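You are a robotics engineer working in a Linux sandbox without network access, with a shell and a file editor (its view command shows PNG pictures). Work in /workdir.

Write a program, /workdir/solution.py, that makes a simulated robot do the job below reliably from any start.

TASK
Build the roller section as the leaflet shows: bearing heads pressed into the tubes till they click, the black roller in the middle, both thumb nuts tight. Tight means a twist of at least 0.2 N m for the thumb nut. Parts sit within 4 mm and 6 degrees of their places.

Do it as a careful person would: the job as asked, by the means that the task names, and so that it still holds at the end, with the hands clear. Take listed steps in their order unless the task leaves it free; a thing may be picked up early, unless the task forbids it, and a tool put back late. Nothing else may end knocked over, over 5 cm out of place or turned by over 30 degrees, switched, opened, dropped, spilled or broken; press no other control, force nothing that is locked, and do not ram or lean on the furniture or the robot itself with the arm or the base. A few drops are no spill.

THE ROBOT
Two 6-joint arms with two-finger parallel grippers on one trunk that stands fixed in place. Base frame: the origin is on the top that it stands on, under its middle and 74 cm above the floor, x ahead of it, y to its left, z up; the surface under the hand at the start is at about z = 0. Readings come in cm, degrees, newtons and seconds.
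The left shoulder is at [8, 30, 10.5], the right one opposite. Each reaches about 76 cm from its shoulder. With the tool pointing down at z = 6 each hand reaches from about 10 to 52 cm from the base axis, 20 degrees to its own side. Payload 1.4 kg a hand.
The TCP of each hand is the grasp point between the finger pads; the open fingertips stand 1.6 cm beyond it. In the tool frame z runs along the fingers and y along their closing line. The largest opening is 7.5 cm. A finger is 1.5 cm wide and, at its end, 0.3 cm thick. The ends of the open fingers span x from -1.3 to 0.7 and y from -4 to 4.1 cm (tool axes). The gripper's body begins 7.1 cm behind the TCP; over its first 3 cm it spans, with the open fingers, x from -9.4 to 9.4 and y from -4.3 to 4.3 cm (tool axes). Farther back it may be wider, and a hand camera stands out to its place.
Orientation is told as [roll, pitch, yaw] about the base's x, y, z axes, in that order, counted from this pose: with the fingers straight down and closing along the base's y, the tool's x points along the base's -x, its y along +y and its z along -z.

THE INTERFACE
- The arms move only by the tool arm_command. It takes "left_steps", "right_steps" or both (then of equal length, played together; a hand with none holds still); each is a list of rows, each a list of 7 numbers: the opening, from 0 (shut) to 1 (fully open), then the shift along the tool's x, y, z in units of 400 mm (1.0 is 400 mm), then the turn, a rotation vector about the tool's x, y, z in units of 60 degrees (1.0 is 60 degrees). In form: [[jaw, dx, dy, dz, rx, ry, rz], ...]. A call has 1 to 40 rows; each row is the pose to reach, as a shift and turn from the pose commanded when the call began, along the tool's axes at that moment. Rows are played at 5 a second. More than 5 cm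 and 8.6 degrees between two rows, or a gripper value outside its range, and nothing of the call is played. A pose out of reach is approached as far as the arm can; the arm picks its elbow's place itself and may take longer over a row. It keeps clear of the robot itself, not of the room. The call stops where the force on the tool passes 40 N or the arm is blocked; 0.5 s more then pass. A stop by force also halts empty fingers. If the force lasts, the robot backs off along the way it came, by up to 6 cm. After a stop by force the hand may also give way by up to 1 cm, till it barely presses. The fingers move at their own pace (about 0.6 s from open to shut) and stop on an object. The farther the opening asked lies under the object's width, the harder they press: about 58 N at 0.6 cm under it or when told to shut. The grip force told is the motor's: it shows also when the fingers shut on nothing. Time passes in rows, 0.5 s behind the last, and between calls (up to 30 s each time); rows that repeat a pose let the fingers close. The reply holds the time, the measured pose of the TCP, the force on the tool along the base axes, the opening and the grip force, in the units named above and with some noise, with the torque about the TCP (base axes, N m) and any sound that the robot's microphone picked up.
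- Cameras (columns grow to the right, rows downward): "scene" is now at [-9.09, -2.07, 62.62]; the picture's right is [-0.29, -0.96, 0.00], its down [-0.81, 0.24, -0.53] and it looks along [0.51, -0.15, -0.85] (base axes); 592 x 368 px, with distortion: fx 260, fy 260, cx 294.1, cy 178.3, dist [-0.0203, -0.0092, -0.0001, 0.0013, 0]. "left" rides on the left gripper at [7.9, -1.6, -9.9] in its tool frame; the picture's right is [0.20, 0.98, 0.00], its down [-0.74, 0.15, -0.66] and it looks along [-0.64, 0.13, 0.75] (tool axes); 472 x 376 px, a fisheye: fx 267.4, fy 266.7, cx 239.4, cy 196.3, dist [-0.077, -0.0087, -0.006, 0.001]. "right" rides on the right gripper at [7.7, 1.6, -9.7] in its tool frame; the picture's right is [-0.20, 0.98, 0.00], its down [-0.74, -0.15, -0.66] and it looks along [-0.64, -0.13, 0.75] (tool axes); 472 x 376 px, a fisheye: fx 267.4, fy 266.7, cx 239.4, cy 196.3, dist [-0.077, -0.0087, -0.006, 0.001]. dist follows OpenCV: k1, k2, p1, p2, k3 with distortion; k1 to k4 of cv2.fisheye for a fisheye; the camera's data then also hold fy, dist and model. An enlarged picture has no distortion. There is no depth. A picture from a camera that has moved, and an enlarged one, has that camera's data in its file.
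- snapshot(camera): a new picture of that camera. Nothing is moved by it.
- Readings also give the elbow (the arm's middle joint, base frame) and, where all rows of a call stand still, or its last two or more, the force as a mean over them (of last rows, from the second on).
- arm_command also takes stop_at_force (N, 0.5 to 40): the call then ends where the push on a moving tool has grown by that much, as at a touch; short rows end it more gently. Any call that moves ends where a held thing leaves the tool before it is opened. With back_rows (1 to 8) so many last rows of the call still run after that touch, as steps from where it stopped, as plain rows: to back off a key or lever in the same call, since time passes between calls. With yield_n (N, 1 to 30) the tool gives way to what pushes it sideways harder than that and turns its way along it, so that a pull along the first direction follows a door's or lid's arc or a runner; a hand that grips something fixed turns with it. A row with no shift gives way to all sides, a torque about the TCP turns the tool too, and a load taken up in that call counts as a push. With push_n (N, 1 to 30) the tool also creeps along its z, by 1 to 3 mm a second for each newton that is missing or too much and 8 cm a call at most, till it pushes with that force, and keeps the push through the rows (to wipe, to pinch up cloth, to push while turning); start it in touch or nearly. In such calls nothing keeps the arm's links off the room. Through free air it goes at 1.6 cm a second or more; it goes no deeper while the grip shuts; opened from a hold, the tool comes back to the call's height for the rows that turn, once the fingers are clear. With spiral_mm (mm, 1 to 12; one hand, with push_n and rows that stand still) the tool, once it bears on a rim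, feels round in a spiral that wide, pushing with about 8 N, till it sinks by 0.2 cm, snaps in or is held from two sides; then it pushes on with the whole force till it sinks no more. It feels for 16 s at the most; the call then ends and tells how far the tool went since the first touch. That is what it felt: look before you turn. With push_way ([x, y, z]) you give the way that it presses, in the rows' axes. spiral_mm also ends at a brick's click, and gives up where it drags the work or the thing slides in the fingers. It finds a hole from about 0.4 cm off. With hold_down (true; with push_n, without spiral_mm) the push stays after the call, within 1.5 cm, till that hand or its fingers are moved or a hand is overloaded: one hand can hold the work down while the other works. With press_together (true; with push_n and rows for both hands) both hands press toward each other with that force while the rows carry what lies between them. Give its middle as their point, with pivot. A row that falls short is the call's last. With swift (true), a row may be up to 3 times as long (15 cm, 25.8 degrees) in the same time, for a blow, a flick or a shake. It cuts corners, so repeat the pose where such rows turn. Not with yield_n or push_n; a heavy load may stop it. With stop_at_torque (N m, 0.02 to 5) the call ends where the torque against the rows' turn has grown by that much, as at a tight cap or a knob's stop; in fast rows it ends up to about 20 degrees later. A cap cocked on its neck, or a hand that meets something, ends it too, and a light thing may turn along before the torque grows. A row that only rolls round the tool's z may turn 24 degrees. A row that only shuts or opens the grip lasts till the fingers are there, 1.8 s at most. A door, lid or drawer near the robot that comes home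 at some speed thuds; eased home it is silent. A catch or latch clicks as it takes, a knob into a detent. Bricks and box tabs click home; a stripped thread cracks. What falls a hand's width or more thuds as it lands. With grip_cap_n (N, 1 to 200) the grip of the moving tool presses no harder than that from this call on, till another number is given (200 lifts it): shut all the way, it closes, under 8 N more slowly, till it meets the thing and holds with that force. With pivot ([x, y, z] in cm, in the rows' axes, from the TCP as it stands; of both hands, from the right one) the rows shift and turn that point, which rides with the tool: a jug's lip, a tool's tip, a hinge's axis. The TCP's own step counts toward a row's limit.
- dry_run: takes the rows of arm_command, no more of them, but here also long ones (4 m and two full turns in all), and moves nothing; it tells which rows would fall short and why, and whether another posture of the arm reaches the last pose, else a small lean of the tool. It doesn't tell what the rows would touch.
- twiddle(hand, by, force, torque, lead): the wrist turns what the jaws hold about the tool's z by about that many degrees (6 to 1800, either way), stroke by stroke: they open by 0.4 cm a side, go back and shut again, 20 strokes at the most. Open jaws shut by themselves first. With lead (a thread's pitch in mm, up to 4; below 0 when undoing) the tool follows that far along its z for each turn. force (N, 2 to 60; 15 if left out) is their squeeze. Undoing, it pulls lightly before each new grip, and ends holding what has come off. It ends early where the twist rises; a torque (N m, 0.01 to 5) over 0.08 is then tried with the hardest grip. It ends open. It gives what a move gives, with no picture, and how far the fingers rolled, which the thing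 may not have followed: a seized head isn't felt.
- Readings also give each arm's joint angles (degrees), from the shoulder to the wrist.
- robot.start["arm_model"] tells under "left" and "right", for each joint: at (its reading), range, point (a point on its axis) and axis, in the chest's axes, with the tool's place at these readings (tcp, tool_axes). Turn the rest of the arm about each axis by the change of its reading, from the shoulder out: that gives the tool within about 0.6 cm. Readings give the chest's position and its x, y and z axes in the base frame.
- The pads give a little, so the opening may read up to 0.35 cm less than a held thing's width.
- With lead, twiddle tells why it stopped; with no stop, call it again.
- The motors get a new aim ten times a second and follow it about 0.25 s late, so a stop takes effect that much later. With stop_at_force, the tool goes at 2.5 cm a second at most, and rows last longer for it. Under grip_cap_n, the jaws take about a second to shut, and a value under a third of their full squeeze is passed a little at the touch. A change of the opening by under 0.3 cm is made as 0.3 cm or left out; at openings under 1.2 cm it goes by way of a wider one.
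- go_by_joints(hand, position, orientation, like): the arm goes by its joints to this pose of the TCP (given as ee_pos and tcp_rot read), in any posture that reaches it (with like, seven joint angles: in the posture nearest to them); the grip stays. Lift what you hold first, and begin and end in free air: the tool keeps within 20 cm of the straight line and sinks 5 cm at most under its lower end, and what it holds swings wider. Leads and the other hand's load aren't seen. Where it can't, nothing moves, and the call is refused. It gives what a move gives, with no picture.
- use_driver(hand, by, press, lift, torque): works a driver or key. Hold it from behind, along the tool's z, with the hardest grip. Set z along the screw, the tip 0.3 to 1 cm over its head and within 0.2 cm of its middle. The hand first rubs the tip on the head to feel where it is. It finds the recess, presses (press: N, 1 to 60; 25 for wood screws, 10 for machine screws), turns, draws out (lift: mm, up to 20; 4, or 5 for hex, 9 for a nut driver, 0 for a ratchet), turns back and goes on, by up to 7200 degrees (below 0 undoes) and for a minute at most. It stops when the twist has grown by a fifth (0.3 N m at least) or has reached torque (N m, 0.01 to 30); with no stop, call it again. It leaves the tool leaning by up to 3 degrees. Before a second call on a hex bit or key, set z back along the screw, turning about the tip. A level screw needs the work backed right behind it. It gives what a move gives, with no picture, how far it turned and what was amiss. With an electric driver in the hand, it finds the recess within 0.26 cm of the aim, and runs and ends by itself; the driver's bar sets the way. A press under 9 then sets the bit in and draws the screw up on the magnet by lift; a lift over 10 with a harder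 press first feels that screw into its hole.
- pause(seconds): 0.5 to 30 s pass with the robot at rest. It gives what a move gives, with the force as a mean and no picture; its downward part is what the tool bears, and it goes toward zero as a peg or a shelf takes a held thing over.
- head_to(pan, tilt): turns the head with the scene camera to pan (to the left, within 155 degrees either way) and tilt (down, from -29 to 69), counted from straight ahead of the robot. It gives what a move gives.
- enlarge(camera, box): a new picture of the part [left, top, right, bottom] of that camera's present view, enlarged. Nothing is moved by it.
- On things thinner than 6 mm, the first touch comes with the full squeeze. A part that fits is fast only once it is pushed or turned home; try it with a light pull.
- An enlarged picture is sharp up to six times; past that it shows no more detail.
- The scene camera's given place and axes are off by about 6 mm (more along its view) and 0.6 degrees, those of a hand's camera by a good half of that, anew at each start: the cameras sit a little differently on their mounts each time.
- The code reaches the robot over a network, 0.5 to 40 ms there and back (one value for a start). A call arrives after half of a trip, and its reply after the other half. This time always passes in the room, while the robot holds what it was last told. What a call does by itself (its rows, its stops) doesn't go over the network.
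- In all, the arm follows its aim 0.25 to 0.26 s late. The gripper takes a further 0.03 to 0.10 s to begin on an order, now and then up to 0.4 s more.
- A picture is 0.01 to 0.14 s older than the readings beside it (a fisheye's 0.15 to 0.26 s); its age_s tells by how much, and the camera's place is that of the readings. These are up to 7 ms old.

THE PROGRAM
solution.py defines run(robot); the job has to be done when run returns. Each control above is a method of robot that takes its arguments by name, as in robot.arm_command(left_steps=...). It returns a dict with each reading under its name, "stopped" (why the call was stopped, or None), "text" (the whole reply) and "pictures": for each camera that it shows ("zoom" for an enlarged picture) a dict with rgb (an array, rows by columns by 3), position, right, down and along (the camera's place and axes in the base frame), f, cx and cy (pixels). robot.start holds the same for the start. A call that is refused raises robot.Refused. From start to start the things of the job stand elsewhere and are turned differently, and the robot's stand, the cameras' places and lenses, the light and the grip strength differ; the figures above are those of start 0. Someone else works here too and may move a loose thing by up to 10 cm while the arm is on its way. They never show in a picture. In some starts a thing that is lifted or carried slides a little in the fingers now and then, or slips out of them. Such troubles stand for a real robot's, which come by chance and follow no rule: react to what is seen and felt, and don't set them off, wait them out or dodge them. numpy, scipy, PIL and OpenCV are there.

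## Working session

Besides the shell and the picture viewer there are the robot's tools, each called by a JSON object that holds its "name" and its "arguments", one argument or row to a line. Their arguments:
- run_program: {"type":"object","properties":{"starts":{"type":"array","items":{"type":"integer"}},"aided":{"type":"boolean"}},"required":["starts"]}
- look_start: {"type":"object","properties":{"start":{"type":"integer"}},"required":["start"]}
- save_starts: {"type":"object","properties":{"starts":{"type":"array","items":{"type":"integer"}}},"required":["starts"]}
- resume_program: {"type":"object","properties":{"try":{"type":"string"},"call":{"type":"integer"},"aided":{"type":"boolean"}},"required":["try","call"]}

Start 0 reads:
time_s: 0.0
left_ee_pos: [39.7, 29.52, 10.62]
left_tcp_rot: [-0.6, 0.8, 0.2]
left_contact_force: [-0.1, -1.1, -0.6]
left_moment: [0.02, -0.02, 0.0]
left_grip_width: 7.49
left_finger_force: 0.0
left_joint angles: [0.5, 25.0, 0.0, 78.3, 77.4, 89.4, 0.7]
left_elbow: [19.2, 29.89, 34.42]
right_ee_pos: [39.77, -29.46, 12.3]
right_tcp_rot: [0.6, 1.0, -0.4]
right_contact_force: [0.7, 0.3, 0.0]
right_moment: [-0.02, 0.01, 0.02]
right_grip_width: 7.49
right_finger_force: 0.0
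right_joint angles: [0.5, 25.7, 0.0, 73.6, 81.7, 89.4, 0.9]
right_elbow: [19.41, -29.9, 34.3]
chest position: [-0.01, 0.01, 10.5]
chest axes: [[1.0, 0.0, 0.0], [0.0, 1.0, 0.0], [0.0, 0.0, 1.0]]
head pan, tilt: [-16.7, 57.8]
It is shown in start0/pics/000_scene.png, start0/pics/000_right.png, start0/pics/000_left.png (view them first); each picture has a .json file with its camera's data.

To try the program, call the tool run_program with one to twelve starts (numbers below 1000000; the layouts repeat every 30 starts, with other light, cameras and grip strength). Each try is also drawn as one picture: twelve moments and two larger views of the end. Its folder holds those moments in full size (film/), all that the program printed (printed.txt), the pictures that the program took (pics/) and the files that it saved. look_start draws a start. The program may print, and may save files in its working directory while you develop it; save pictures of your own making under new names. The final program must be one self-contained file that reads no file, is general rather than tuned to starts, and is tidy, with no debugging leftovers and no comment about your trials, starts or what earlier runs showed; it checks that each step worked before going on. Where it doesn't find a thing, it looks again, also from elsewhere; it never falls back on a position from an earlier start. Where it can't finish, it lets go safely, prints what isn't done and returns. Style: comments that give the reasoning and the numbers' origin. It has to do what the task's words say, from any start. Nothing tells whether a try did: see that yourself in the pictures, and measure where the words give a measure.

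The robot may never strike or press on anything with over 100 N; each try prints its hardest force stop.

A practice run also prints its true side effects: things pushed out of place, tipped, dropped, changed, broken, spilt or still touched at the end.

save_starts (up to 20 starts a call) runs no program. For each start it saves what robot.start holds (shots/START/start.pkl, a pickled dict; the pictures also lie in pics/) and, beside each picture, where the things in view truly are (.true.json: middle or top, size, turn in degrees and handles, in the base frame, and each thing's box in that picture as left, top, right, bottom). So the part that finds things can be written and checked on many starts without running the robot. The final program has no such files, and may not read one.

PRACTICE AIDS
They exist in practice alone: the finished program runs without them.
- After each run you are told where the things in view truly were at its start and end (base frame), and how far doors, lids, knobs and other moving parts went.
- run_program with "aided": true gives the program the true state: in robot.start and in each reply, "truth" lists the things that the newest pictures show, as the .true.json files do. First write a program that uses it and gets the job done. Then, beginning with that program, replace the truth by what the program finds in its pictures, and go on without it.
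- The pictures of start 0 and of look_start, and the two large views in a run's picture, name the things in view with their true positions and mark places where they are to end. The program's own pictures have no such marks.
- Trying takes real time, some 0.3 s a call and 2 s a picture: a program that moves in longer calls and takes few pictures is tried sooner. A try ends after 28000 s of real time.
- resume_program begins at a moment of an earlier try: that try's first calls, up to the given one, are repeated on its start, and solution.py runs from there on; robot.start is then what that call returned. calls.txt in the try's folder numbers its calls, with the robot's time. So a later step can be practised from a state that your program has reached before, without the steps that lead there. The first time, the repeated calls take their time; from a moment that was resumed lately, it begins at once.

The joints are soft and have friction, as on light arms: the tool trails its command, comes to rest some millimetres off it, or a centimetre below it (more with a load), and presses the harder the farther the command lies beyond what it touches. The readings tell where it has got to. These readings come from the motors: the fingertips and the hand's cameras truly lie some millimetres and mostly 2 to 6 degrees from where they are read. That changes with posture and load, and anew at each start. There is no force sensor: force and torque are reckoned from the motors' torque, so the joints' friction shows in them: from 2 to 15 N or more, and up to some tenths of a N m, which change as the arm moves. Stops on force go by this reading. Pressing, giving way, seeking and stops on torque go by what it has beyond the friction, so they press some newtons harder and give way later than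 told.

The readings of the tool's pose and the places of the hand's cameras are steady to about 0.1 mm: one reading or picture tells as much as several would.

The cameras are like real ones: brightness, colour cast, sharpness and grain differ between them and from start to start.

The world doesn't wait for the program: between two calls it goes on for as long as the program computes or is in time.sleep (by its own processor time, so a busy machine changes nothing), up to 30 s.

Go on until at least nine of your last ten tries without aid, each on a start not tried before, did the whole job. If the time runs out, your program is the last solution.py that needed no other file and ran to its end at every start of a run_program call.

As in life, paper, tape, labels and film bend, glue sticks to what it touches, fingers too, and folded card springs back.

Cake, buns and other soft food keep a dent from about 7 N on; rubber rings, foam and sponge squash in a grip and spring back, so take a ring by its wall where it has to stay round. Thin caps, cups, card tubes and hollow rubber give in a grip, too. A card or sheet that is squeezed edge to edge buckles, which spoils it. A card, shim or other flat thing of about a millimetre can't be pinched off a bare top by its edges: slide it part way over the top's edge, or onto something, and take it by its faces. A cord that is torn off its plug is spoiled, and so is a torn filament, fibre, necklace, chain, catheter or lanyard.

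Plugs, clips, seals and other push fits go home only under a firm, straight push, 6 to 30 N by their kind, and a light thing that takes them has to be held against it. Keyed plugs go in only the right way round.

```bash
cd /workdir; ls -laR . | head -50; nproc; free -g; python3 -c "import cv2, scipy, numpy; print(cv2.__version__, scipy.__version__, numpy.__version__)"; cat start0/pics/*.json
```

```text
.:
total 16
drwxr-xr-x  4 agent agent 4096 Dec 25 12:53 .
drwxr-xr-x 22 root  root  4096 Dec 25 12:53 ..
drwxr-xr-x  2 agent agent 4096 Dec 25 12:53 pics
drwxr-xr-x  3 agent agent 4096 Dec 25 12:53 start0

./pics:
total 8
drwxr-xr-x 2 agent agent 4096 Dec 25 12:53 .
drwxr-xr-x 4 agent agent 4096 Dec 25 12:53 ..

./start0:
total 12
drwxr-xr-x 3 agent agent 4096 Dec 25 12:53 .
drwxr-xr-x 4 agent agent 4096 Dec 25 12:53 ..
drwxr-xr-x 2 agent agent 4096 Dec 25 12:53 pics

./start0/pics:
total 860
drwxr-xr-x 2 agent agent   4096 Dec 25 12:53 .
drwxr-xr-x 3 agent agent   4096 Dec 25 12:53 ..
-rw-r--r-- 1 agent agent    271 Jan  1  1970 000_left.json
-rw-r--r-- 1 agent agent 230671 Jan  1  1970 000_left.png
-rw-r--r-- 1 agent agent    271 Jan  1  1970 000_right.json
-rw-r--r-- 1 agent agent 286185 Jan  1  1970 000_right.png
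-rw-r--r-- 1 agent agent    274 Jan  1  1970 000_scene.json
-rw-r--r-- 1 agent agent 336540 Jan  1  1970 000_scene.png
2
               total        used        free      shared  buff/cache   available
Mem:               3           0           3           0           0           3
Swap:              0           0           0
4.12.0 1.16.1 2.3.5
{"position": [31.88, 27.88, 20.82], "right": [-0.2055, 0.9787, -0.0053], "down": [0.7475, 0.1604, 0.6446], "along": [0.6317, 0.1285, -0.7645], "f": 267.4, "cx": 239.4, "cy": 196.3, "fy": 266.7, "dist": [-0.077, -0.0087, -0.006, 0.001], "model": "fisheye", "age_s": 0.229}{"position": [32.34, -27.99, 22.15], "right": [0.2104, 0.9776, 0.0068], "down": [0.7495, -0.1657, 0.641], "along": [0.6278, -0.1296, -0.7675], "f": 267.4, "cx": 239.4, "cy": 196.3, "fy": 266.7, "dist": [-0.077, -0.0087, -0.006, 0.001], "model": "fisheye", "age_s": 0.228}{"position": [-9.09, -2.07, 62.62], "right": [-0.287, -0.9579, 0.0], "down": [-0.8107, 0.2429, -0.5327], "along": [0.5103, -0.1529, -0.8463], "f": 260.0, "cx": 294.1, "cy": 178.3, "fy": 260.0, "dist": [-0.0203, -0.0092, -0.0001, 0.0013, 0], "model": "radial", "age_s": 0.04}
```

View /workdir/start0/pics/000_scene.png

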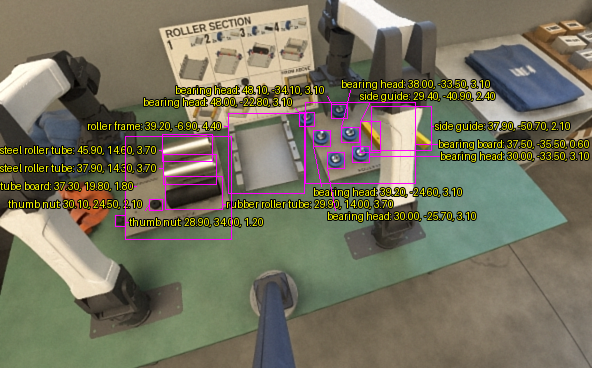

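View /workdir/start0/pics/000_right.png

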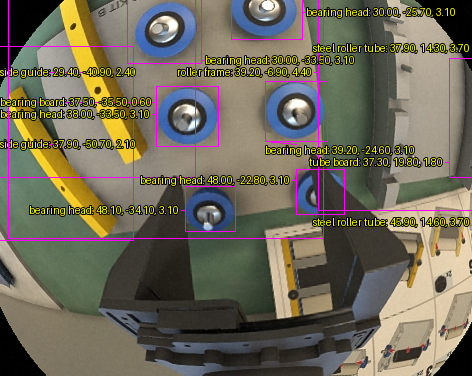

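View /workdir/start0/pics/000_left.png

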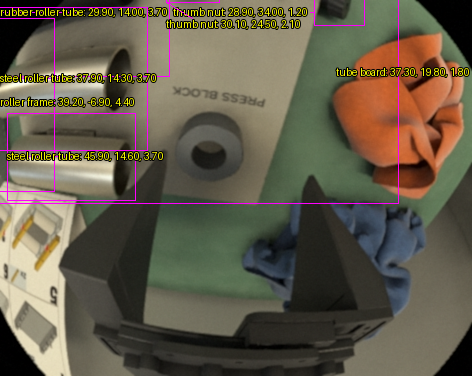

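{"name": "save_starts", "arguments": {
  "starts": [0,1,2,3,4,5,6,7,8,9,10,11,12,13,14,15,16,17,18,19]
}}

```text
shots/0: start.pkl, pics/000_scene.true.json, pics/000_right.true.json, pics/000_left.true.json
shots/1: start.pkl, pics/000_scene.true.json, pics/000_right.true.json, pics/000_left.true.json
shots/2: start.pkl, pics/000_scene.true.json, pics/000_right.true.json, pics/000_left.true.json
shots/3: start.pkl, pics/000_scene.true.json, pics/000_right.true.json, pics/000_left.true.json
shots/4: start.pkl, pics/000_scene.true.json, pics/000_right.true.json, pics/000_left.true.json
shots/5: start.pkl, pics/000_scene.true.json, pics/000_right.true.json, pics/000_left.true.json
shots/6: start.pkl, pics/000_scene.true.json, pics/000_right.true.json, pics/000_left.true.json
shots/7: start.pkl, pics/000_scene.true.json, pics/000_right.true.json, pics/000_left.true.json
shots/8: start.pkl, pics/000_scene.true.json, pics/000_right.true.json, pics/000_left.true.json
shots/9: start.pkl, pics/000_scene.true.json, pics/000_right.true.json, pics/000_left.true.json
shots/10: start.pkl, pics/000_scene.true.json, pics/000_right.true.json, pics/000_left.true.json
shots/11: start.pkl, pics/000_scene.true.json, pics/000_right.true.json, pics/000_left.true.json
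shots/12: start.pkl, pics/000_scene.true.json, pics/000_right.true.json, pics/000_left.true.json
shots/13: start.pkl, pics/000_scene.true.json, pics/000_right.true.json, pics/000_left.true.json
shots/14: start.pkl, pics/000_scene.true.json, pics/000_right.true.json, pics/000_left.true.json
shots/15: start.pkl, pics/000_scene.true.json, pics/000_right.true.json, pics/000_left.true.json
shots/16: start.pkl, pics/000_scene.true.json, pics/000_right.true.json, pics/000_left.true.json
shots/17: start.pkl, pics/000_scene.true.json, pics/000_right.true.json, pics/000_left.true.json
shots/18: start.pkl, pics/000_scene.true.json, pics/000_right.true.json, pics/000_left.true.json
shots/19: start.pkl, pics/000_scene.true.json, pics/000_right.true.json, pics/000_left.true.json
```

{"name": "look_start", "arguments": {
  "start": 1
}}

```text
time_s: 0.0
left_ee_pos: [39.78, 29.4, 11.46]
left_tcp_rot: [-0.7, 0.6, 0.2]
left_contact_force: [-0.6, -0.5, -0.7]
left_moment: [0.01, 0.03, -0.01]
left_grip_width: 7.5
left_finger_force: 0.0
left_joint angles: [0.6, 25.2, 0.0, 76.1, 79.3, 89.3, 0.8]
left_elbow: [19.2, 29.91, 34.4]
right_ee_pos: [39.76, -29.46, 12.22]
right_tcp_rot: [0.6, 1.2, -0.5]
right_contact_force: [-0.2, 0.2, 0.1]
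right_moment: [-0.02, 0.01, 0.03]
right_grip_width: 7.5
right_finger_force: 0.0
right_joint angles: [0.5, 25.9, 0.0, 73.6, 81.8, 89.4, 0.9]
right_elbow: [19.48, -29.92, 34.31]
chest position: [0.0, -0.01, 10.49]
chest axes: [[1.0, 0.0, 0.0], [0.0, 1.0, 0.0], [0.0, 0.0, 1.0]]
head pan, tilt: [-19.0, 53.5]
pictures: runs/002_start1/pics/000_scene.png, runs/002_start1/pics/000_right.png, runs/002_start1/pics/000_left.png
```

```bash
cd /workdir; ls shots/0/pics; cat shots/0/pics/000_scene.true.json; echo; python3 -c "
import pickle
d=pickle.load(open('shots/0/start.pkl','rb'))
for k,v in d.items():
    if k=='pictures':
        for c,p in v.items(): print(c,{a:(b if a!='rgb' else b.shape) for a,b in p.items()})
    else: print(k,repr(v))
"
```

```text
000_left.json
000_left.png
000_left.true.json
000_right.json
000_right.png
000_right.true.json
000_scene.json
000_scene.png
000_scene.true.json
{"time_s": 0.0, "things": [{"name": "roller frame", "centre": [39.2, -6.9, 4.4], "size": [18.0, 22.5, 8.7], "yaw": -92.0, "tilt": 0, "foot_top_z": [0.0, 8.7], "box": [228, 113, 304, 193]}, {"name": "steel roller tube", "centre": [45.9, 14.6, 3.7], "size": [5.0, 5.0, 13.0], "yaw": 2.0, "tilt": 90, "foot_top_z": [1.0, 6.4], "box": [162, 134, 212, 161]}, {"name": "rubber roller tube", "centre": [29.9, 14.0, 3.7], "size": [5.0, 5.0, 13.0], "yaw": 2.0, "tilt": 90, "foot_top_z": [1.0, 6.4], "box": [165, 176, 222, 209]}, {"name": "steel roller tube", "centre": [37.9, 14.3, 3.7], "size": [5.0, 5.0, 13.0], "yaw": 2.0, "tilt": 90, "foot_top_z": [1.0, 6.4], "box": [163, 154, 216, 184]}, {"name": "side guide", "centre": [29.4, -40.9, 2.4], "size": [1.8, 22.5, 2.4], "yaw": 98.0, "tilt": 0, "foot_top_z": [1.2, 3.6], "box": [360, 121, 380, 152]}, {"name": "side guide", "centre": [37.9, -50.7, 2.1],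 "size": [1.8, 22.5, 2.4], "yaw": 113.0, "tilt": 10, "foot_top_z": [0.0, 4.2], "box": [371, 106, 431, 150]}, {"name": "bearing head", "centre": [48.0, -22.8, 3.1], "size": [5.0, 5.0, 3.8], "yaw": -136.0, "tilt": 0, "foot_top_z": [1.2, 5.1], "box": [299, 112, 314, 126]}, {"name": "bearing head", "centre": [48.1, -34.1, 3.1], "size": [5.0, 5.0, 3.8], "yaw": -168.0, "tilt": 0, "foot_top_z": [1.2, 5.1], "box": [331, 104, 347, 118]}, {"name": "bearing head", "centre": [39.2, -24.6, 3.1], "size": [5.0, 5.0, 3.8], "yaw": -107.0, "tilt": 0, "foot_top_z": [1.2, 5.1], "box": [313, 130, 330, 146]}, {"name": "bearing head", "centre": [38.0, -33.5, 3.1], "size": [5.0, 5.0, 3.8], "yaw": 90.0, "tilt": 0, "foot_top_z": [1.2, 5.1], "box": [341, 127, 359, 142]}, {"name": "bearing head", "centre": [30.0, -25.7, 3.1], "size": [5.0, 5.0, 3.8], "yaw": 90.0, "tilt": 0, "foot_top_z": [1.2, 5.1], "box": [327, 152, 344, 168]}, {"name": "bearing head", "centre": [30.0, -33.5, 3.1], "size": [5.0, 5.0, 3.8], "yaw": 90.0, "tilt": 0, "foot_top_z": [1.2, 5.1], "box": [352, 146, 369, 162]}, {"name": "thumb nut", "centre": [28.9, 34.0, 1.2], "size": [2.7, 2.7, 1.8], "yaw": -170.0, "tilt": 57, "foot_top_z": [-0.7, 3.1], "box": [115, 215, 125, 226]}, {"name": "thumb nut", "centre": [30.1, 24.5, 2.1], "size": [2.7, 2.7, 1.8], "yaw": 92.0, "tilt": 0, "foot_top_z": [1.2, 3.0], "box": [149, 199, 162, 210]}, {"name": "bearing board", "centre": [37.5, -35.5, 0.6], "size": [27.0, 26.0, 1.2], "yaw": -90.0, "tilt": 0, "foot_top_z": [0.0, 1.2], "box": [305, 102, 415, 183]}, {"name": "tube board", "centre": [37.3, 19.8, 1.8], "size": [27.0, 26.0, 3.6], "yaw": -88.0, "tilt": 0, "foot_top_z": [0.0, 3.6], "box": [125, 136, 231, 239]}]}
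stopped None
text 'time_s: 0.0\nleft_ee_pos: [39.7, 29.52, 10.62]\nleft_tcp_rot: [-0.6, 0.8, 0.2]\nleft_contact_force: [-0.1, -1.1, -0.6]\nleft_moment: [0.02, -0.02, 0.0]\nleft_grip_width: 7.49\nleft_finger_force: 0.0\nleft_joint angles: [0.5, 25.0, 0.0, 78.3, 77.4, 89.4, 0.7]\nleft_elbow: [19.2, 29.89, 34.42]\nright_ee_pos: [39.77, -29.46, 12.3]\nright_tcp_rot: [0.6, 1.0, -0.4]\nright_contact_force: [0.7, 0.3, 0.0]\nright_moment: [-0.02, 0.01, 0.02]\nright_grip_width: 7.49\nright_finger_force: 0.0\nright_joint angles: [0.5, 25.7, 0.0, 73.6, 81.7, 89.4, 0.9]\nright_elbow: [19.41, -29.9, 34.3]\nchest position: [-0.01, 0.01, 10.5]\nchest axes: [[1.0, 0.0, 0.0], [0.0, 1.0, 0.0], [0.0, 0.0, 1.0]]\nhead pan, tilt: [-16.7, 57.8]'
time_s 0.0
left_ee_pos [39.7, 29.52, 10.62]
left_tcp_rot [-0.6, 0.8, 0.2]
left_contact_force [-0.1, -1.1, -0.6]
left_moment [0.02, -0.02, 0.0]
left_grip_width 7.49
left_finger_force 0.0
left_joint angles [0.5, 25.0, 0.0, 78.3, 77.4, 89.4, 0.7]
left_elbow [19.2, 29.89, 34.42]
right_ee_pos [39.77, -29.46, 12.3]
right_tcp_rot [0.6, 1.0, -0.4]
right_contact_force [0.7, 0.3, 0.0]
right_moment [-0.02, 0.01, 0.02]
right_grip_width 7.49
right_finger_force 0.0
right_joint angles [0.5, 25.7, 0.0, 73.6, 81.7, 89.4, 0.9]
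right_elbow [19.41, -29.9, 34.3]
chest position [-0.01, 0.01, 10.5]
chest axes [[1.0, 0.0, 0.0], [0.0, 1.0, 0.0], [0.0, 0.0, 1.0]]
head pan, tilt [-16.7, 57.8]
scene {'position': array([-9.09, -2.07, 62.62]), 'right': array([-0.287 , -0.9579,  0.    ]), 'down': array([-0.8107,  0.2429, -0.5327]), 'along': array([ 0.5103, -0.1529, -0.8463]), 'f': 260.0, 'cx': 294.1, 'cy': 178.3, 'fy': 260.0, 'dist': array([-0.0203, -0.0092, -0.0001,  0.0013,  0.    ]), 'model': 'radial', 'age_s': 0.04, 'rgb': (368, 592, 3)}
right {'position': array([ 32.34, -27.99,  22.15]), 'right': array([0.2104, 0.9776, 0.0068]), 'down': array([ 0.7495, -0.1657,  0.641 ]), 'along': array([ 0.6278, -0.1296, -0.7675]), 'f': 267.4, 'cx': 239.4, 'cy': 196.3, 'fy': 266.7, 'dist': array([-0.077 , -0.0087, -0.006 ,  0.001 ]), 'model': 'fisheye', 'age_s': 0.228, 'rgb': (376, 472, 3)}
left {'position': array([31.88, 27.88, 20.82]), 'right': array([-0.2055,  0.9787, -0.0053]), 'down': array([0.7475, 0.1604, 0.6446]), 'along': array([ 0.6317,  0.1285, -0.7645]), 'f': 267.4, 'cx': 239.4, 'cy': 196.3, 'fy': 266.7, 'dist': array([-0.077 , -0.0087, -0.006 ,  0.001 ]), 'model': 'fisheye', 'age_s': 0.229, 'rgb': (376, 472, 3)}
arm_model {'left': {'at': [0.49, 25.04, 0.0, 78.34, 77.37, 89.44, 0.69], 'range': [[-148.0, 173.0], [-88.0, 118.0], [0.0, 0.0], [2.0, 175.0], [-88.0, 88.0], [2.0, 178.0], [-118.0, 118.0]], 'point': [[6.0, 30.0, -4.09], [8.0, 29.98, 0.0], [8.0, 29.98, 0.0], [19.17, 29.88, 23.92], [44.39, 29.67, 24.09], [48.25, 29.64, 16.64], [44.25, 29.64, 13.16]], 'axis': [[0.0, 0.0, -1.0], [0.0086, 1.0, 0.0], [0.0, 0.0, 0.0], [0.0086, 1.0, 0.0], [0.0086, 1.0, 0.0], [0.9999, -0.0086, -0.0131], [0.0132, 0.0097, 0.9999]], 'slides': [False, False, False, False, False, False, False], 'tcp': [39.68, 29.5, 0.12], 'tool_axes':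 [[-0.9999, -0.0034, 0.0132], [-0.0036, 0.9999, -0.0097], [-0.0132, -0.0097, -0.9999]]}, 'right': {'at': [0.5, 25.69, 0.0, 73.63, 81.69, 89.43, 0.88], 'range': [[-148.0, 173.0], [-88.0, 118.0], [0.0, 0.0], [2.0, 175.0], [-88.0, 88.0], [2.0, 178.0], [-118.0, 118.0]], 'point': [[6.0, -30.0, -4.09], [8.0, -29.98, 0.0], [8.0, -29.98, 0.0], [19.44, -29.88, 23.79], [44.59, -29.66, 25.75], [48.41, -29.63, 18.28], [44.4, -29.63, 14.82]], 'axis': [[0.0, 0.0, 1.0], [-0.0087, 1.0, 0.0], [0.0, 0.0, 0.0], [-0.0087, 1.0, 0.0], [-0.0087, 1.0, 0.0], [-0.9998, -0.0087, 0.0176], [-0.0177, 0.0098, -0.9998]], 'slides': [False, False, False, False, False, False, False], 'tcp': [39.77, -29.48, 1.8], 'tool_axes': [[-0.9998, 0.0067, 0.0178], [0.0068, 0.9999, 0.0096], [-0.0177, 0.0098, -0.9998]]}}
```

View /workdir/runs/002_start1/pics/000_scene.png

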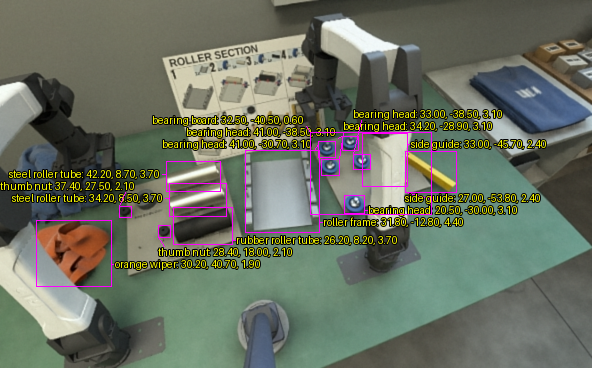

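```bash
cd /workdir; mkdir -p tmp; cat > tmp/mont.py <<'E'
import sys,cv2,numpy as np
def mont(files,out,cols=3,scale=1.0):
    ims=[cv2.imread(f) for f in files]
    h=max(i.shape[0] for i in ims); w=max(i.shape[1] for i in ims)
    rows=(len(ims)+cols-1)//cols
    M=np.zeros((rows*h,cols*w,3),np.uint8)
    for k,(i,f) in enumerate(zip(ims,files)):
        i=i.copy()
        cv2.putText(i,f[-28:],(3,12),0,0.4,(0,255,255),1)
        M[k//cols*h:k//cols*h+i.shape[0],k%cols*w:k%cols*w+i.shape[1]]=i
    if scale!=1: M=cv2.resize(M,None,fx=scale,fy=scale,interpolation=cv2.INTER_AREA if scale<1 else cv2.INTER_CUBIC)
    cv2.imwrite(out,M)
if __name__=='__main__':
    mont(sys.argv[4:],sys.argv[1],int(sys.argv[2]),float(sys.argv[3]))
E
python3 tmp/mont.py tmp/m.png 3 1 $(for i in 2 3 4 5 6 7 8 9 10; do echo shots/$i/pics/000_scene.png; done)
cat > solution.py <<'E'
import numpy as np
def run(robot):
    print(robot.start['text'])
    r=robot.head_to(pan=-5,tilt=35)
    r=robot.snapshot(camera='scene')
    print(r['text'])
    for box in ([200,130,400,290],[220,140,300,200],[300,140,380,200],[220,195,300,255],[300,195,380,255]):
        r=robot.enlarge(camera='scene',box=box)
        print(r['text'], {k:(v if k!='rgb' else v.shape) for k,v in r['pictures']['zoom'].items()})
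E
```

```text
(no output)
```

View /workdir/tmp/m.png

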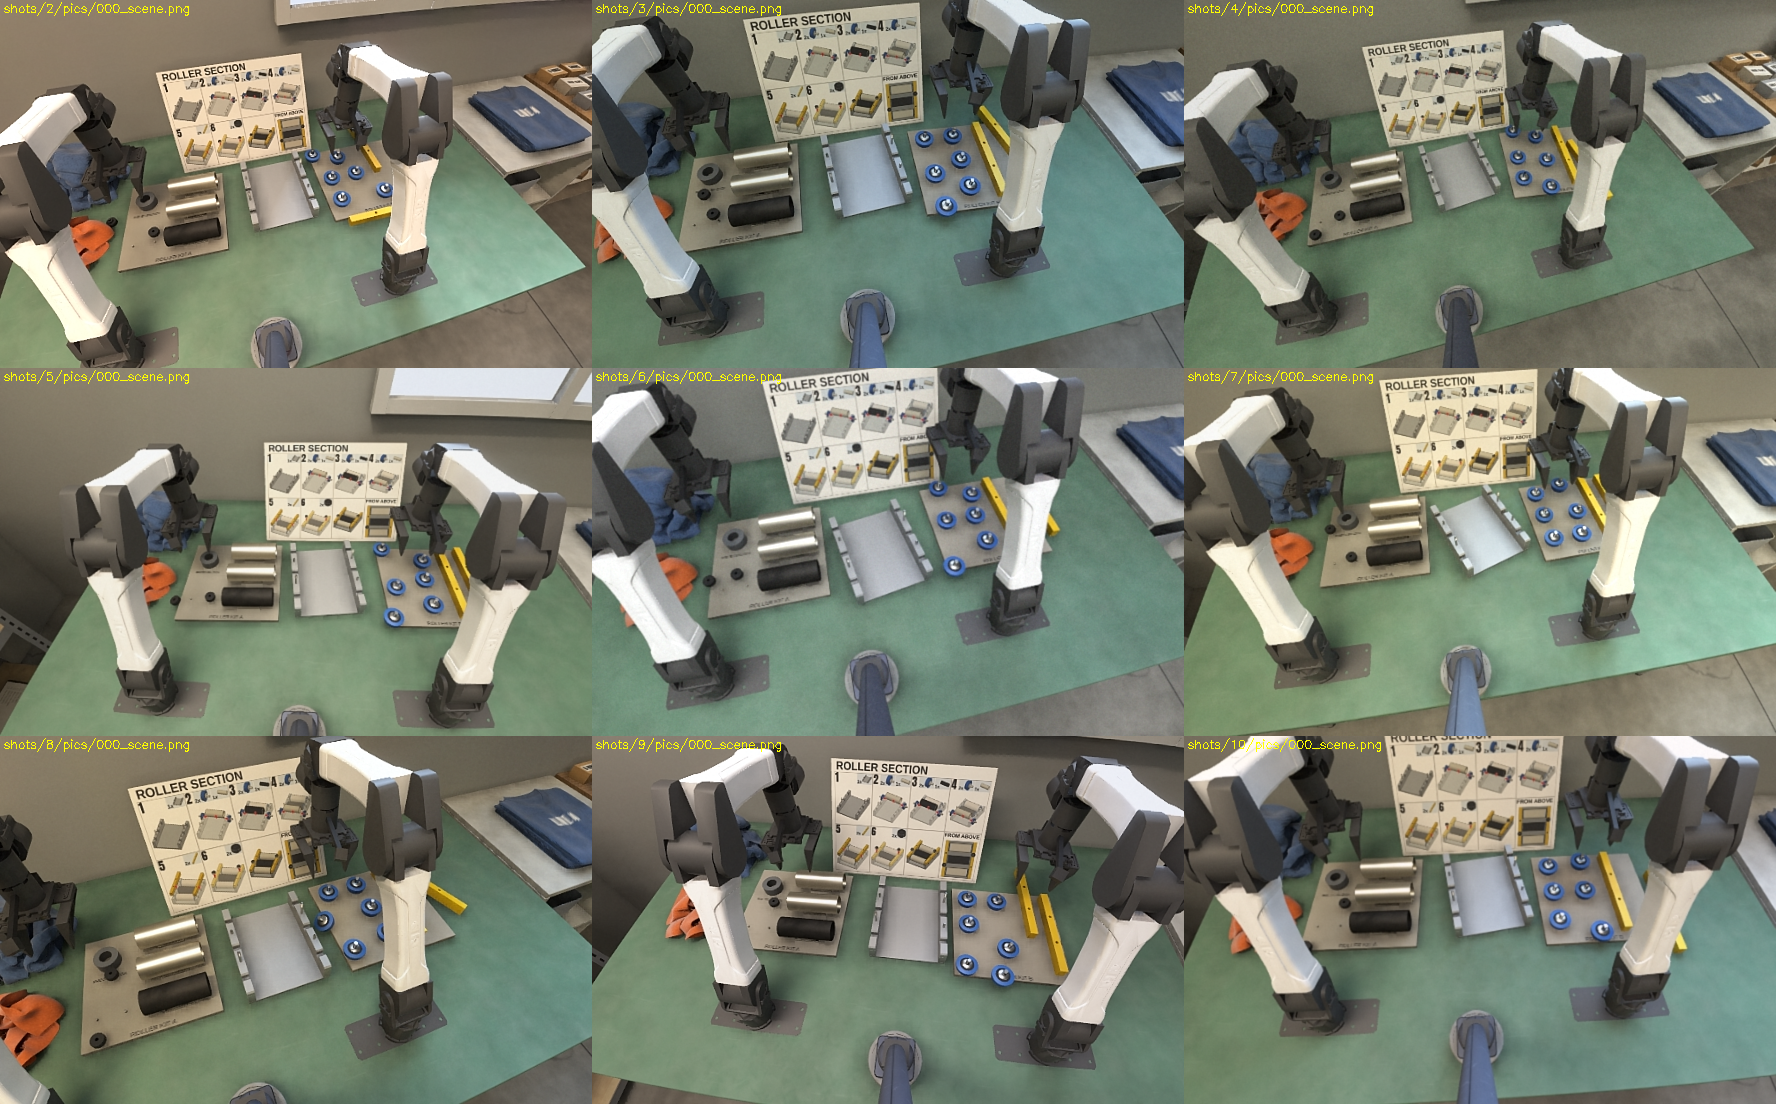

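{"name": "run_program", "arguments": {
  "starts": [0]
}}

```text
start 0: the program ran to its end; ended at 1 s after 7 calls; force stops 0; side effects: none; picture: runs/003_start0/film.png
truly, at the start (base frame, cm): roller frame middle [39.2, -6.9, 4.4], turned -92.0 degrees; steel roller tube middle [45.9, 14.6, 3.7], turned 2.0 degrees; rubber roller tube middle [29.9, 14.0, 3.7], turned 2.0 degrees; steel roller tube middle [37.9, 14.3, 3.7], turned 2.0 degrees; side guide middle [29.4, -40.9, 2.4], turned 98.0 degrees; side guide middle [37.9, -50.7, 2.1], turned 113.0 degrees; bearing head middle [48.0, -22.8, 3.1], turned -136.0 degrees; bearing head middle [48.1, -34.1, 3.1], turned -168.0 degrees; bearing head middle [39.2, -24.6, 3.1], turned -107.0 degrees; bearing head middle [38.0, -33.5, 3.1], turned 90.0 degrees; bearing head middle [30.0, -25.7, 3.1], turned 90.0 degrees; bearing head middle [30.0, -33.5, 3.1], turned 90.0 degrees; thumb nut middle [28.9, 34.0, 1.2], turned -170.0 degrees; thumb nut middle [30.1, 24.5, 2.1], turned 92.0 degrees; bearing board middle [37.5, -35.5, 0.6], turned -90.0 degrees; tube board middle [37.3, 19.8, 1.8], turned -88.0 degrees
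truly, at the end (base frame, cm): roller frame middle [39.2, -6.9, 4.4], turned -92.0 degrees; steel roller tube middle [45.9, 14.6, 3.7], turned 2.0 degrees; rubber roller tube middle [29.9, 14.0, 3.7], turned 2.0 degrees; steel roller tube middle [37.9, 14.3, 3.7], turned 2.0 degrees; side guide middle [29.4, -40.9, 2.4], turned 98.0 degrees; side guide middle [37.9, -50.7, 2.1], turned 113.0 degrees; bearing head middle [48.0, -22.8, 3.1], turned -136.0 degrees; bearing head middle [48.1, -34.1, 3.1], turned -168.0 degrees; bearing head middle [39.2, -24.6, 3.1], turned -107.0 degrees; bearing head middle [38.0, -33.5, 3.1], turned 90.0 degrees; bearing head middle [30.0, -25.7, 3.1], turned 90.0 degrees; bearing head middle [30.0, -33.5, 3.1], turned 90.0 degrees; thumb nut middle [28.9, 34.0, 1.2], turned -170.0 degrees; thumb nut middle [30.1, 24.5, 2.1], turned 92.0 degrees; bearing board middle [37.5, -35.5, 0.6], turned -90.0 degrees; tube board middle [37.3, 19.8, 1.8], turned -88.0 degrees
time_s: 0.0
left_ee_pos: [39.7, 29.52, 10.62]
left_tcp_rot: [-0.6, 0.8, 0.2]
left_contact_force: [-0.1, -1.1, -0.6]
left_moment: [0.02, -0.02, 0.0]
left_grip_width: 7.49
left_finger_force: 0.0
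left_joint angles: [0.5, 25.0, 0.0, 78.3, 77.4, 89.4, 0.7]
left_elbow: [19.2, 29.89, 34.42]
right_ee_pos: [39.77, -29.46, 12.3]
right_tcp_rot: [0.6, 1.0, -0.4]
right_contact_force: [0.7, 0.3, 0.0]
right_moment: [-0.02, 0.01, 0.02]
right_grip_width: 7.49
right_finger_force: 0.0
right_joint angles: [0.5, 25.7, 0.0, 73.6, 81.7, 89.4, 0.9]
right_elbow: [19.41, -29.9, 34.3]
chest position: [-0.01, 0.01, 10.5]
chest axes: [[1.0, 0.0, 0.0], [0.0, 1.0, 0.0], [0.0, 0.0, 1.0]]
head pan, tilt: [-16.7, 57.8]
taken
2.32 times; it has an f, cx and cy of its own {'position': array([-6.75, -0.82, 65.94]), 'right': array([-0.0883, -0.9961,  0.    ]), 'down': array([-0.5716,  0.0507, -0.819 ]), 'along': array([ 0.8158, -0.0723, -0.5738]), 'f': 602.1, 'cx': 282.6, 'cy': 112.2, 'age_s': 0.042, 'rgb': (373, 592, 3)}
6.20 times; it has an f, cx and cy of its own {'position': array([-6.75, -0.82, 65.94]), 'right': array([-0.0883, -0.9961,  0.    ]), 'down': array([-0.5716,  0.0507, -0.819 ]), 'along': array([ 0.8158, -0.0723, -0.5738]), 'f': 1612.1, 'cx': 508.1, 'cy': 238.0, 'age_s': 0.052, 'rgb': (373, 592, 3)}
6.21 times; it has an f, cx and cy of its own {'position': array([-6.75, -0.82, 65.94]), 'right': array([-0.0883, -0.9961,  0.    ]), 'down': array([-0.5716,  0.0507, -0.819 ]), 'along': array([ 0.8158, -0.0723, -0.5738]), 'f': 1614.5, 'cx': 10.4, 'cy': 238.4, 'age_s': 0.039, 'rgb': (373, 592, 3)}
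6.18 times; it has an f, cx and cy of its own {'position': array([-6.75, -0.82, 65.94]), 'right': array([-0.0883, -0.9961,  0.    ]), 'down': array([-0.5716,  0.0506, -0.819 ]), 'along': array([ 0.8158, -0.0723, -0.5738]), 'f': 1607.2, 'cx': 508.0, 'cy': -103.4, 'age_s': 0.049, 'rgb': (373, 592, 3)}
6.19 times; it has an f, cx and cy of its own {'position': array([-6.75, -0.82, 65.94]), 'right': array([-0.0883, -0.9961,  0.    ]), 'down': array([-0.5716,  0.0506, -0.819 ]), 'along': array([ 0.8158, -0.0723, -0.5738]), 'f': 1609.7, 'cx': 10.9, 'cy': -103.5, 'age_s': 0.035, 'rgb': (373, 592, 3)}
```

```bash
cd /workdir; ls runs/003_start0 runs/003_start0/pics; cat runs/003_start0/calls.txt; python3 tmp/mont.py tmp/m.png 2 1.4 runs/003_start0/pics/*zoom.png
```

```text
runs/003_start0:
calls.txt
film
film.png
pics
printed.txt
solution.py

runs/003_start0/pics:
000_left.json
000_left.png
000_right.json
000_right.png
000_scene.json
000_scene.png
002_scene.json
002_scene.png
003_zoom.json
003_zoom.png
004_zoom.json
004_zoom.png
005_zoom.json
005_zoom.png
006_zoom.json
006_zoom.png
007_zoom.json
007_zoom.png
1 1.3 s head_to
2 1.3 s snapshot
3 1.3 s enlarge
4 1.3 s enlarge
5 1.4 s enlarge
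6 1.4 s enlarge
7 1.4 s enlarge
```

View /workdir/tmp/m.png

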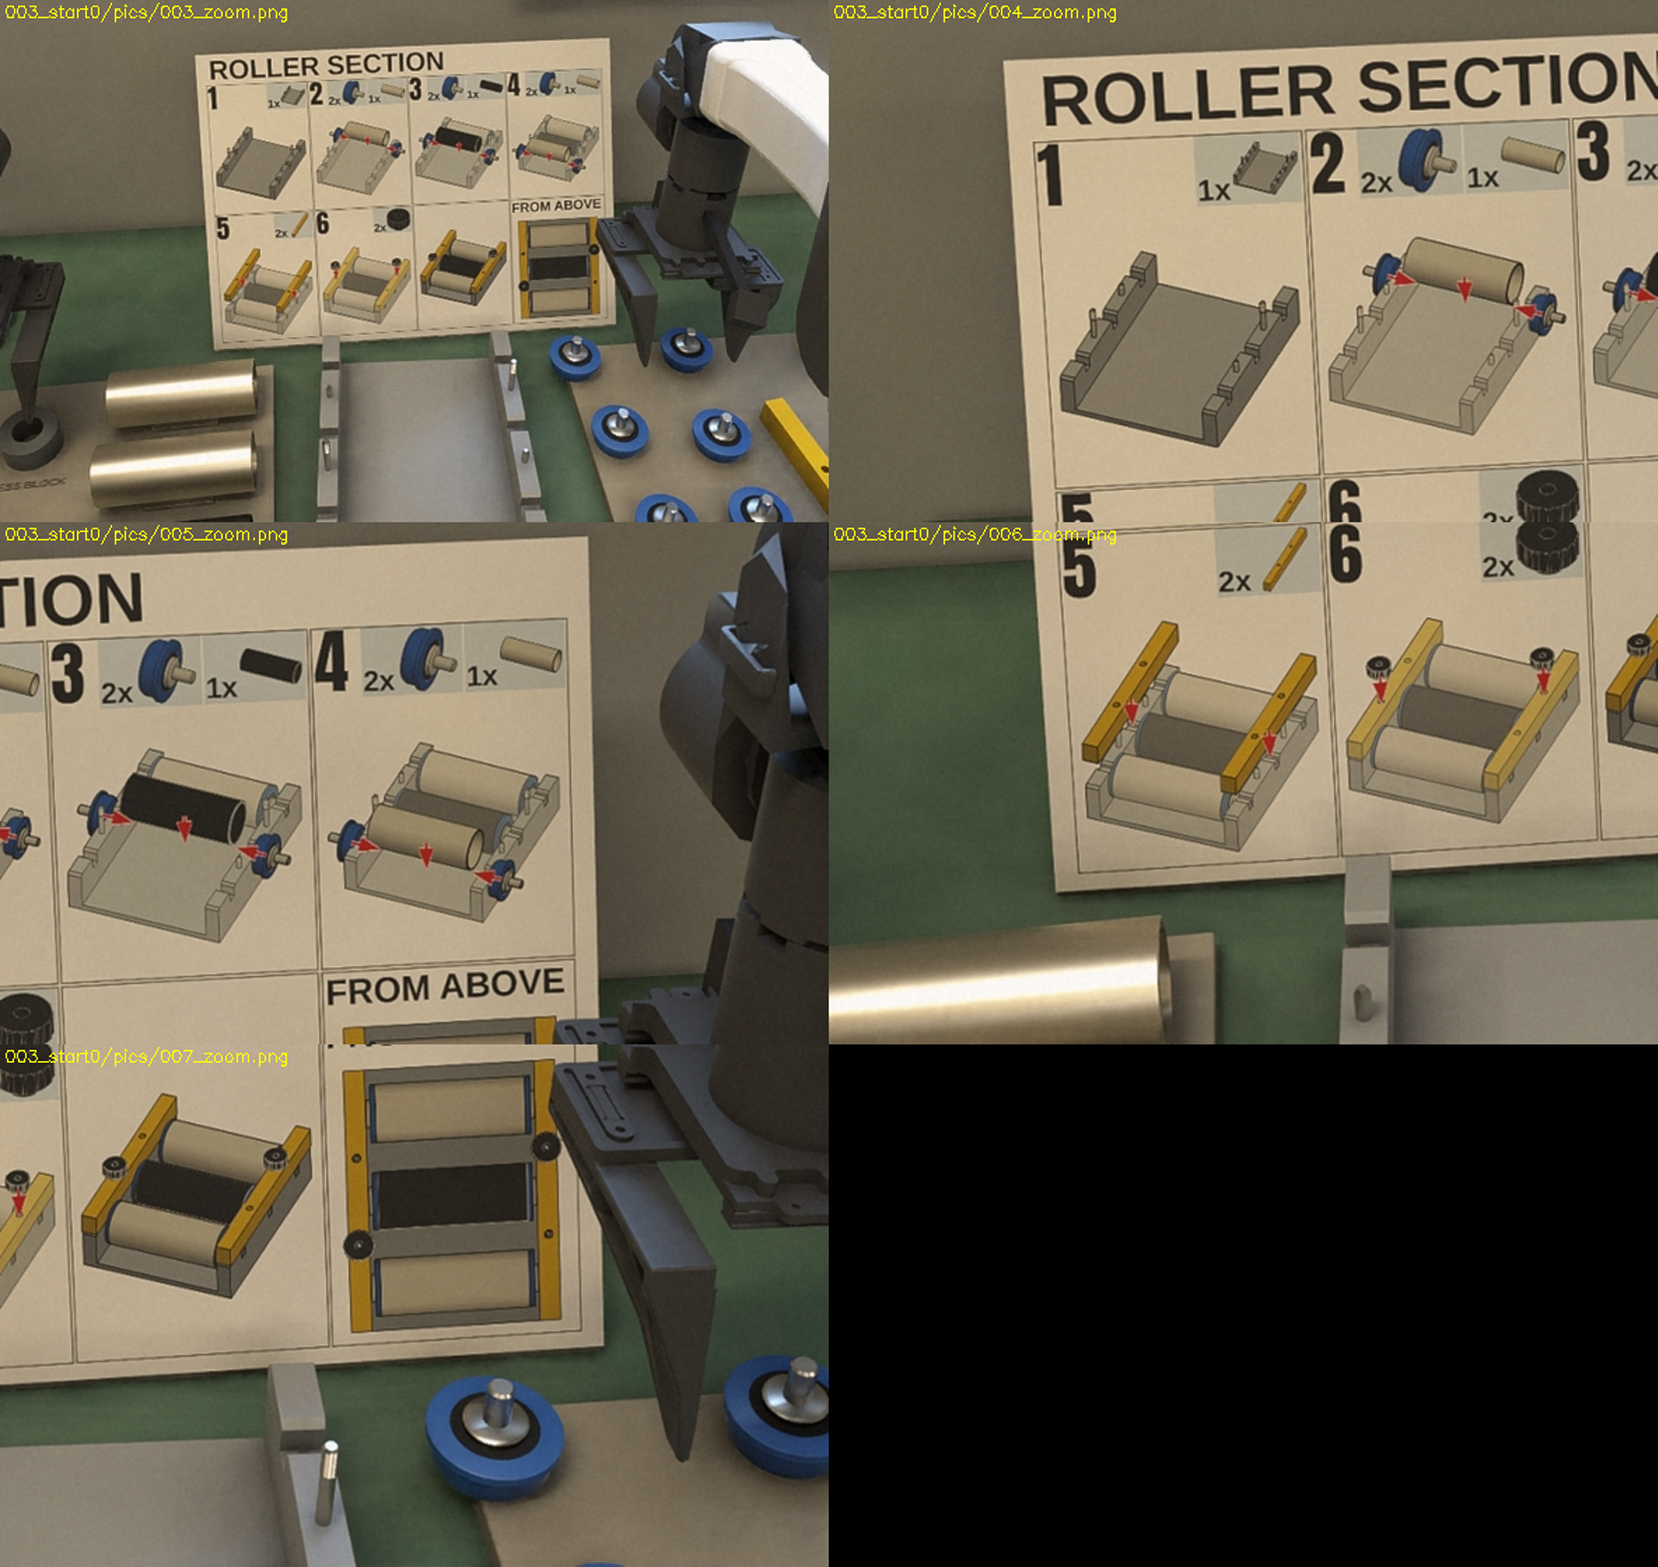

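```bash
cd /workdir; cat > tmp/tr.py <<'E'
import json,glob,sys
for s in range(20):
    th={}
    for c in ('scene','left','right'):
        for t in json.load(open(f'shots/{s}/pics/000_{c}.true.json'))['things']:
            th[(t['name'],tuple(t['centre']))]=t
    print('---',s)
    by={}
    for (n,c),t in sorted(th.items()):
        by.setdefault(n,[]).append(f"{c[0]},{c[1]},{c[2]}" + (f" y{t['yaw']:.0f}" if n not in('bearing head','thumb nut') else '') + (f" T{t['tilt']}" if t['tilt'] not in (0,90) or (t['tilt']==90 and 'tube' not in n) else ''))
    print(' | '.join(n.replace('roller ','').replace('bearing ','')+': '+'; '.join(v) for n,v in by.items()))
E
python3 tmp/tr.py
cat > solution.py <<'E'
import numpy as np
def run(robot):
    r=robot.head_to(pan=0,tilt=52)
    r=robot.snapshot(camera='scene')
    p=r['pictures']['scene']
    def px(P):
        d=np.array(P)-p['position']
        return p['cx']+p['f']*d@p['right']/(d@p['along']),p['cy']+p['f']*d@p['down']/(d@p['along'])
    for P,w in (([39.2,-6.9,4.4],65),([45,-6.9,4.4],48),([33,-6.9,4.4],48),([38,14,3],60),([31,27,2],48),([42,27,2],48),([34,-28,2],48)):
        u,v=px(P)
        r=robot.enlarge(camera='scene',box=[int(u-w),int(v-w*.75),int(u+w),int(v+w*.75)])
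        print(r['text'],r['pictures']['zoom']['rgb'].shape)
    for c,b in (('left',[140,80,280,200]),('left',[0,20,180,220]),('right',[130,60,330,200]),('right',[0,0,180,240])):
        r=robot.enlarge(camera=c,box=b)
        print(r['text'],{k:(v if k!='rgb' else v.shape) for k,v in r['pictures']['zoom'].items()})
E
```

```text
--- 0
board: 37.5,-35.5,0.6 y-90 | head: 30.0,-33.5,3.1; 30.0,-25.7,3.1; 38.0,-33.5,3.1; 39.2,-24.6,3.1; 48.0,-22.8,3.1; 48.1,-34.1,3.1 | frame: 39.2,-6.9,4.4 y-92 | rubber tube: 29.9,14.0,3.7 y2 | side guide: 29.4,-40.9,2.4 y98; 37.9,-50.7,2.1 y113 T10 | steel tube: 37.9,14.3,3.7 y2; 45.9,14.6,3.7 y2 | thumb nut: 28.9,34.0,1.2 T57; 30.1,24.5,2.1 | tube board: 37.3,19.8,1.8 y-88
--- 1Traceback (most recent call last):
  File "/workdir/tmp/tr.py", line 10, in <module>
    by.setdefault(n,[]).append(f"{c[0]},{c[1]},{c[2]}" + (f" y{t['yaw']:.0f}" if n not in('bearing head','thumb nut') else '') + (f" T{t['tilt']}" if t['tilt'] not in (0,90) or (t['tilt']==90 and 'tube' not in n) else ''))
                                                               ~^^^^^^^
KeyError: 'yaw'
```

{"name": "run_program", "arguments": {
  "starts": [0]
}}

```text
start 0: the program ran to its end; ended at 1 s after 13 calls; force stops 0; side effects: none; picture: runs/004_start0/film.png
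truly, at the start (base frame, cm): roller frame middle [39.2, -6.9, 4.4], turned -92.0 degrees; steel roller tube middle [45.9, 14.6, 3.7], turned 2.0 degrees; rubber roller tube middle [29.9, 14.0, 3.7], turned 2.0 degrees; steel roller tube middle [37.9, 14.3, 3.7], turned 2.0 degrees; side guide middle [29.4, -40.9, 2.4], turned 98.0 degrees; side guide middle [37.9, -50.7, 2.1], turned 113.0 degrees; bearing head middle [48.0, -22.8, 3.1], turned -136.0 degrees; bearing head middle [48.1, -34.1, 3.1], turned -168.0 degrees; bearing head middle [39.2, -24.6, 3.1], turned -107.0 degrees; bearing head middle [38.0, -33.5, 3.1], turned 90.0 degrees; bearing head middle [30.0, -25.7, 3.1], turned 90.0 degrees; bearing head middle [30.0, -33.5, 3.1], turned 90.0 degrees; thumb nut middle [28.9, 34.0, 1.2], turned -170.0 degrees; thumb nut middle [30.1, 24.5, 2.1], turned 92.0 degrees; bearing board middle [37.5, -35.5, 0.6], turned -90.0 degrees; tube board middle [37.3, 19.8, 1.8], turned -88.0 degrees
truly, at the end (base frame, cm): roller frame middle [39.2, -6.9, 4.4], turned -92.0 degrees; steel roller tube middle [45.9, 14.6, 3.7], turned 2.0 degrees; rubber roller tube middle [29.9, 14.0, 3.7], turned 2.0 degrees; steel roller tube middle [37.9, 14.3, 3.7], turned 2.0 degrees; side guide middle [29.4, -40.9, 2.4], turned 98.0 degrees; side guide middle [37.9, -50.7, 2.1], turned 113.0 degrees; bearing head middle [48.0, -22.8, 3.1], turned -136.0 degrees; bearing head middle [48.1, -34.1, 3.1], turned -168.0 degrees; bearing head middle [39.2, -24.6, 3.1], turned -107.0 degrees; bearing head middle [38.0, -33.5, 3.1], turned 90.0 degrees; bearing head middle [30.0, -25.7, 3.1], turned 90.0 degrees; bearing head middle [30.0, -33.5, 3.1], turned 90.0 degrees;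 thumb nut middle [28.9, 34.0, 1.2], turned -170.0 degrees; thumb nut middle [30.1, 24.5, 2.1], turned 92.0 degrees; bearing board middle [37.5, -35.5, 0.6], turned -90.0 degrees; tube board middle [37.3, 19.8, 1.8], turned -88.0 degrees
3.80 times; it has an f, cx and cy of its own (373, 592, 3)
5.18 times; it has an f, cx and cy of its own (373, 592, 3)
5.18 times; it has an f, cx and cy of its own (373, 592, 3)
4.12 times; it has an f, cx and cy of its own (373, 592, 3)
5.13 times; it has an f, cx and cy of its own (373, 592, 3)
5.14 times; it has an f, cx and cy of its own (373, 592, 3)
5.15 times; it has an f, cx and cy of its own (373, 592, 3)
2.93 times; it has an f, cx and cy of its own {'position': array([31.88, 27.86, 20.82]), 'right': array([-0.205 ,  0.9788, -0.0055]), 'down': array([0.7475, 0.1602, 0.6446]), 'along': array([ 0.6318,  0.128 , -0.7645]), 'f': 784.8, 'cx': 340.6, 'cy': 429.7, 'age_s': 0.237, 'rgb': (472, 472, 3)}
0.77 times; it has an f, cx and cy of its own {'position': array([31.88, 27.86, 20.82]), 'right': array([-0.205 ,  0.9788, -0.0055]), 'down': array([0.7475, 0.1602, 0.6446]), 'along': array([ 0.6318,  0.128 , -0.7645]), 'f': 205.8, 'cx': 441.1, 'cy': 441.1, 'age_s': 0.234, 'rgb': (472, 472, 3)}
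1.94 times; it has an f, cx and cy of its own {'position': array([ 32.34, -27.97,  22.15]), 'right': array([0.2098, 0.9777, 0.0071]), 'down': array([ 0.7495, -0.1655,  0.6411]), 'along': array([ 0.628 , -0.129 , -0.7674]), 'f': 517.6, 'cx': 261.6, 'cy': 395.6, 'age_s': 0.243, 'rgb': (472, 472, 3)}
0.73 times; it has an f, cx and cy of its own {'position': array([ 32.34, -27.97,  22.15]), 'right': array([0.2098, 0.9777, 0.0071]), 'down': array([ 0.7495, -0.1655,  0.6411]), 'along': array([ 0.628 , -0.129 , -0.7674]), 'f': 194.6, 'cx': 417.1, 'cy': 417.1, 'age_s': 0.229, 'rgb': (472, 472, 3)}
```

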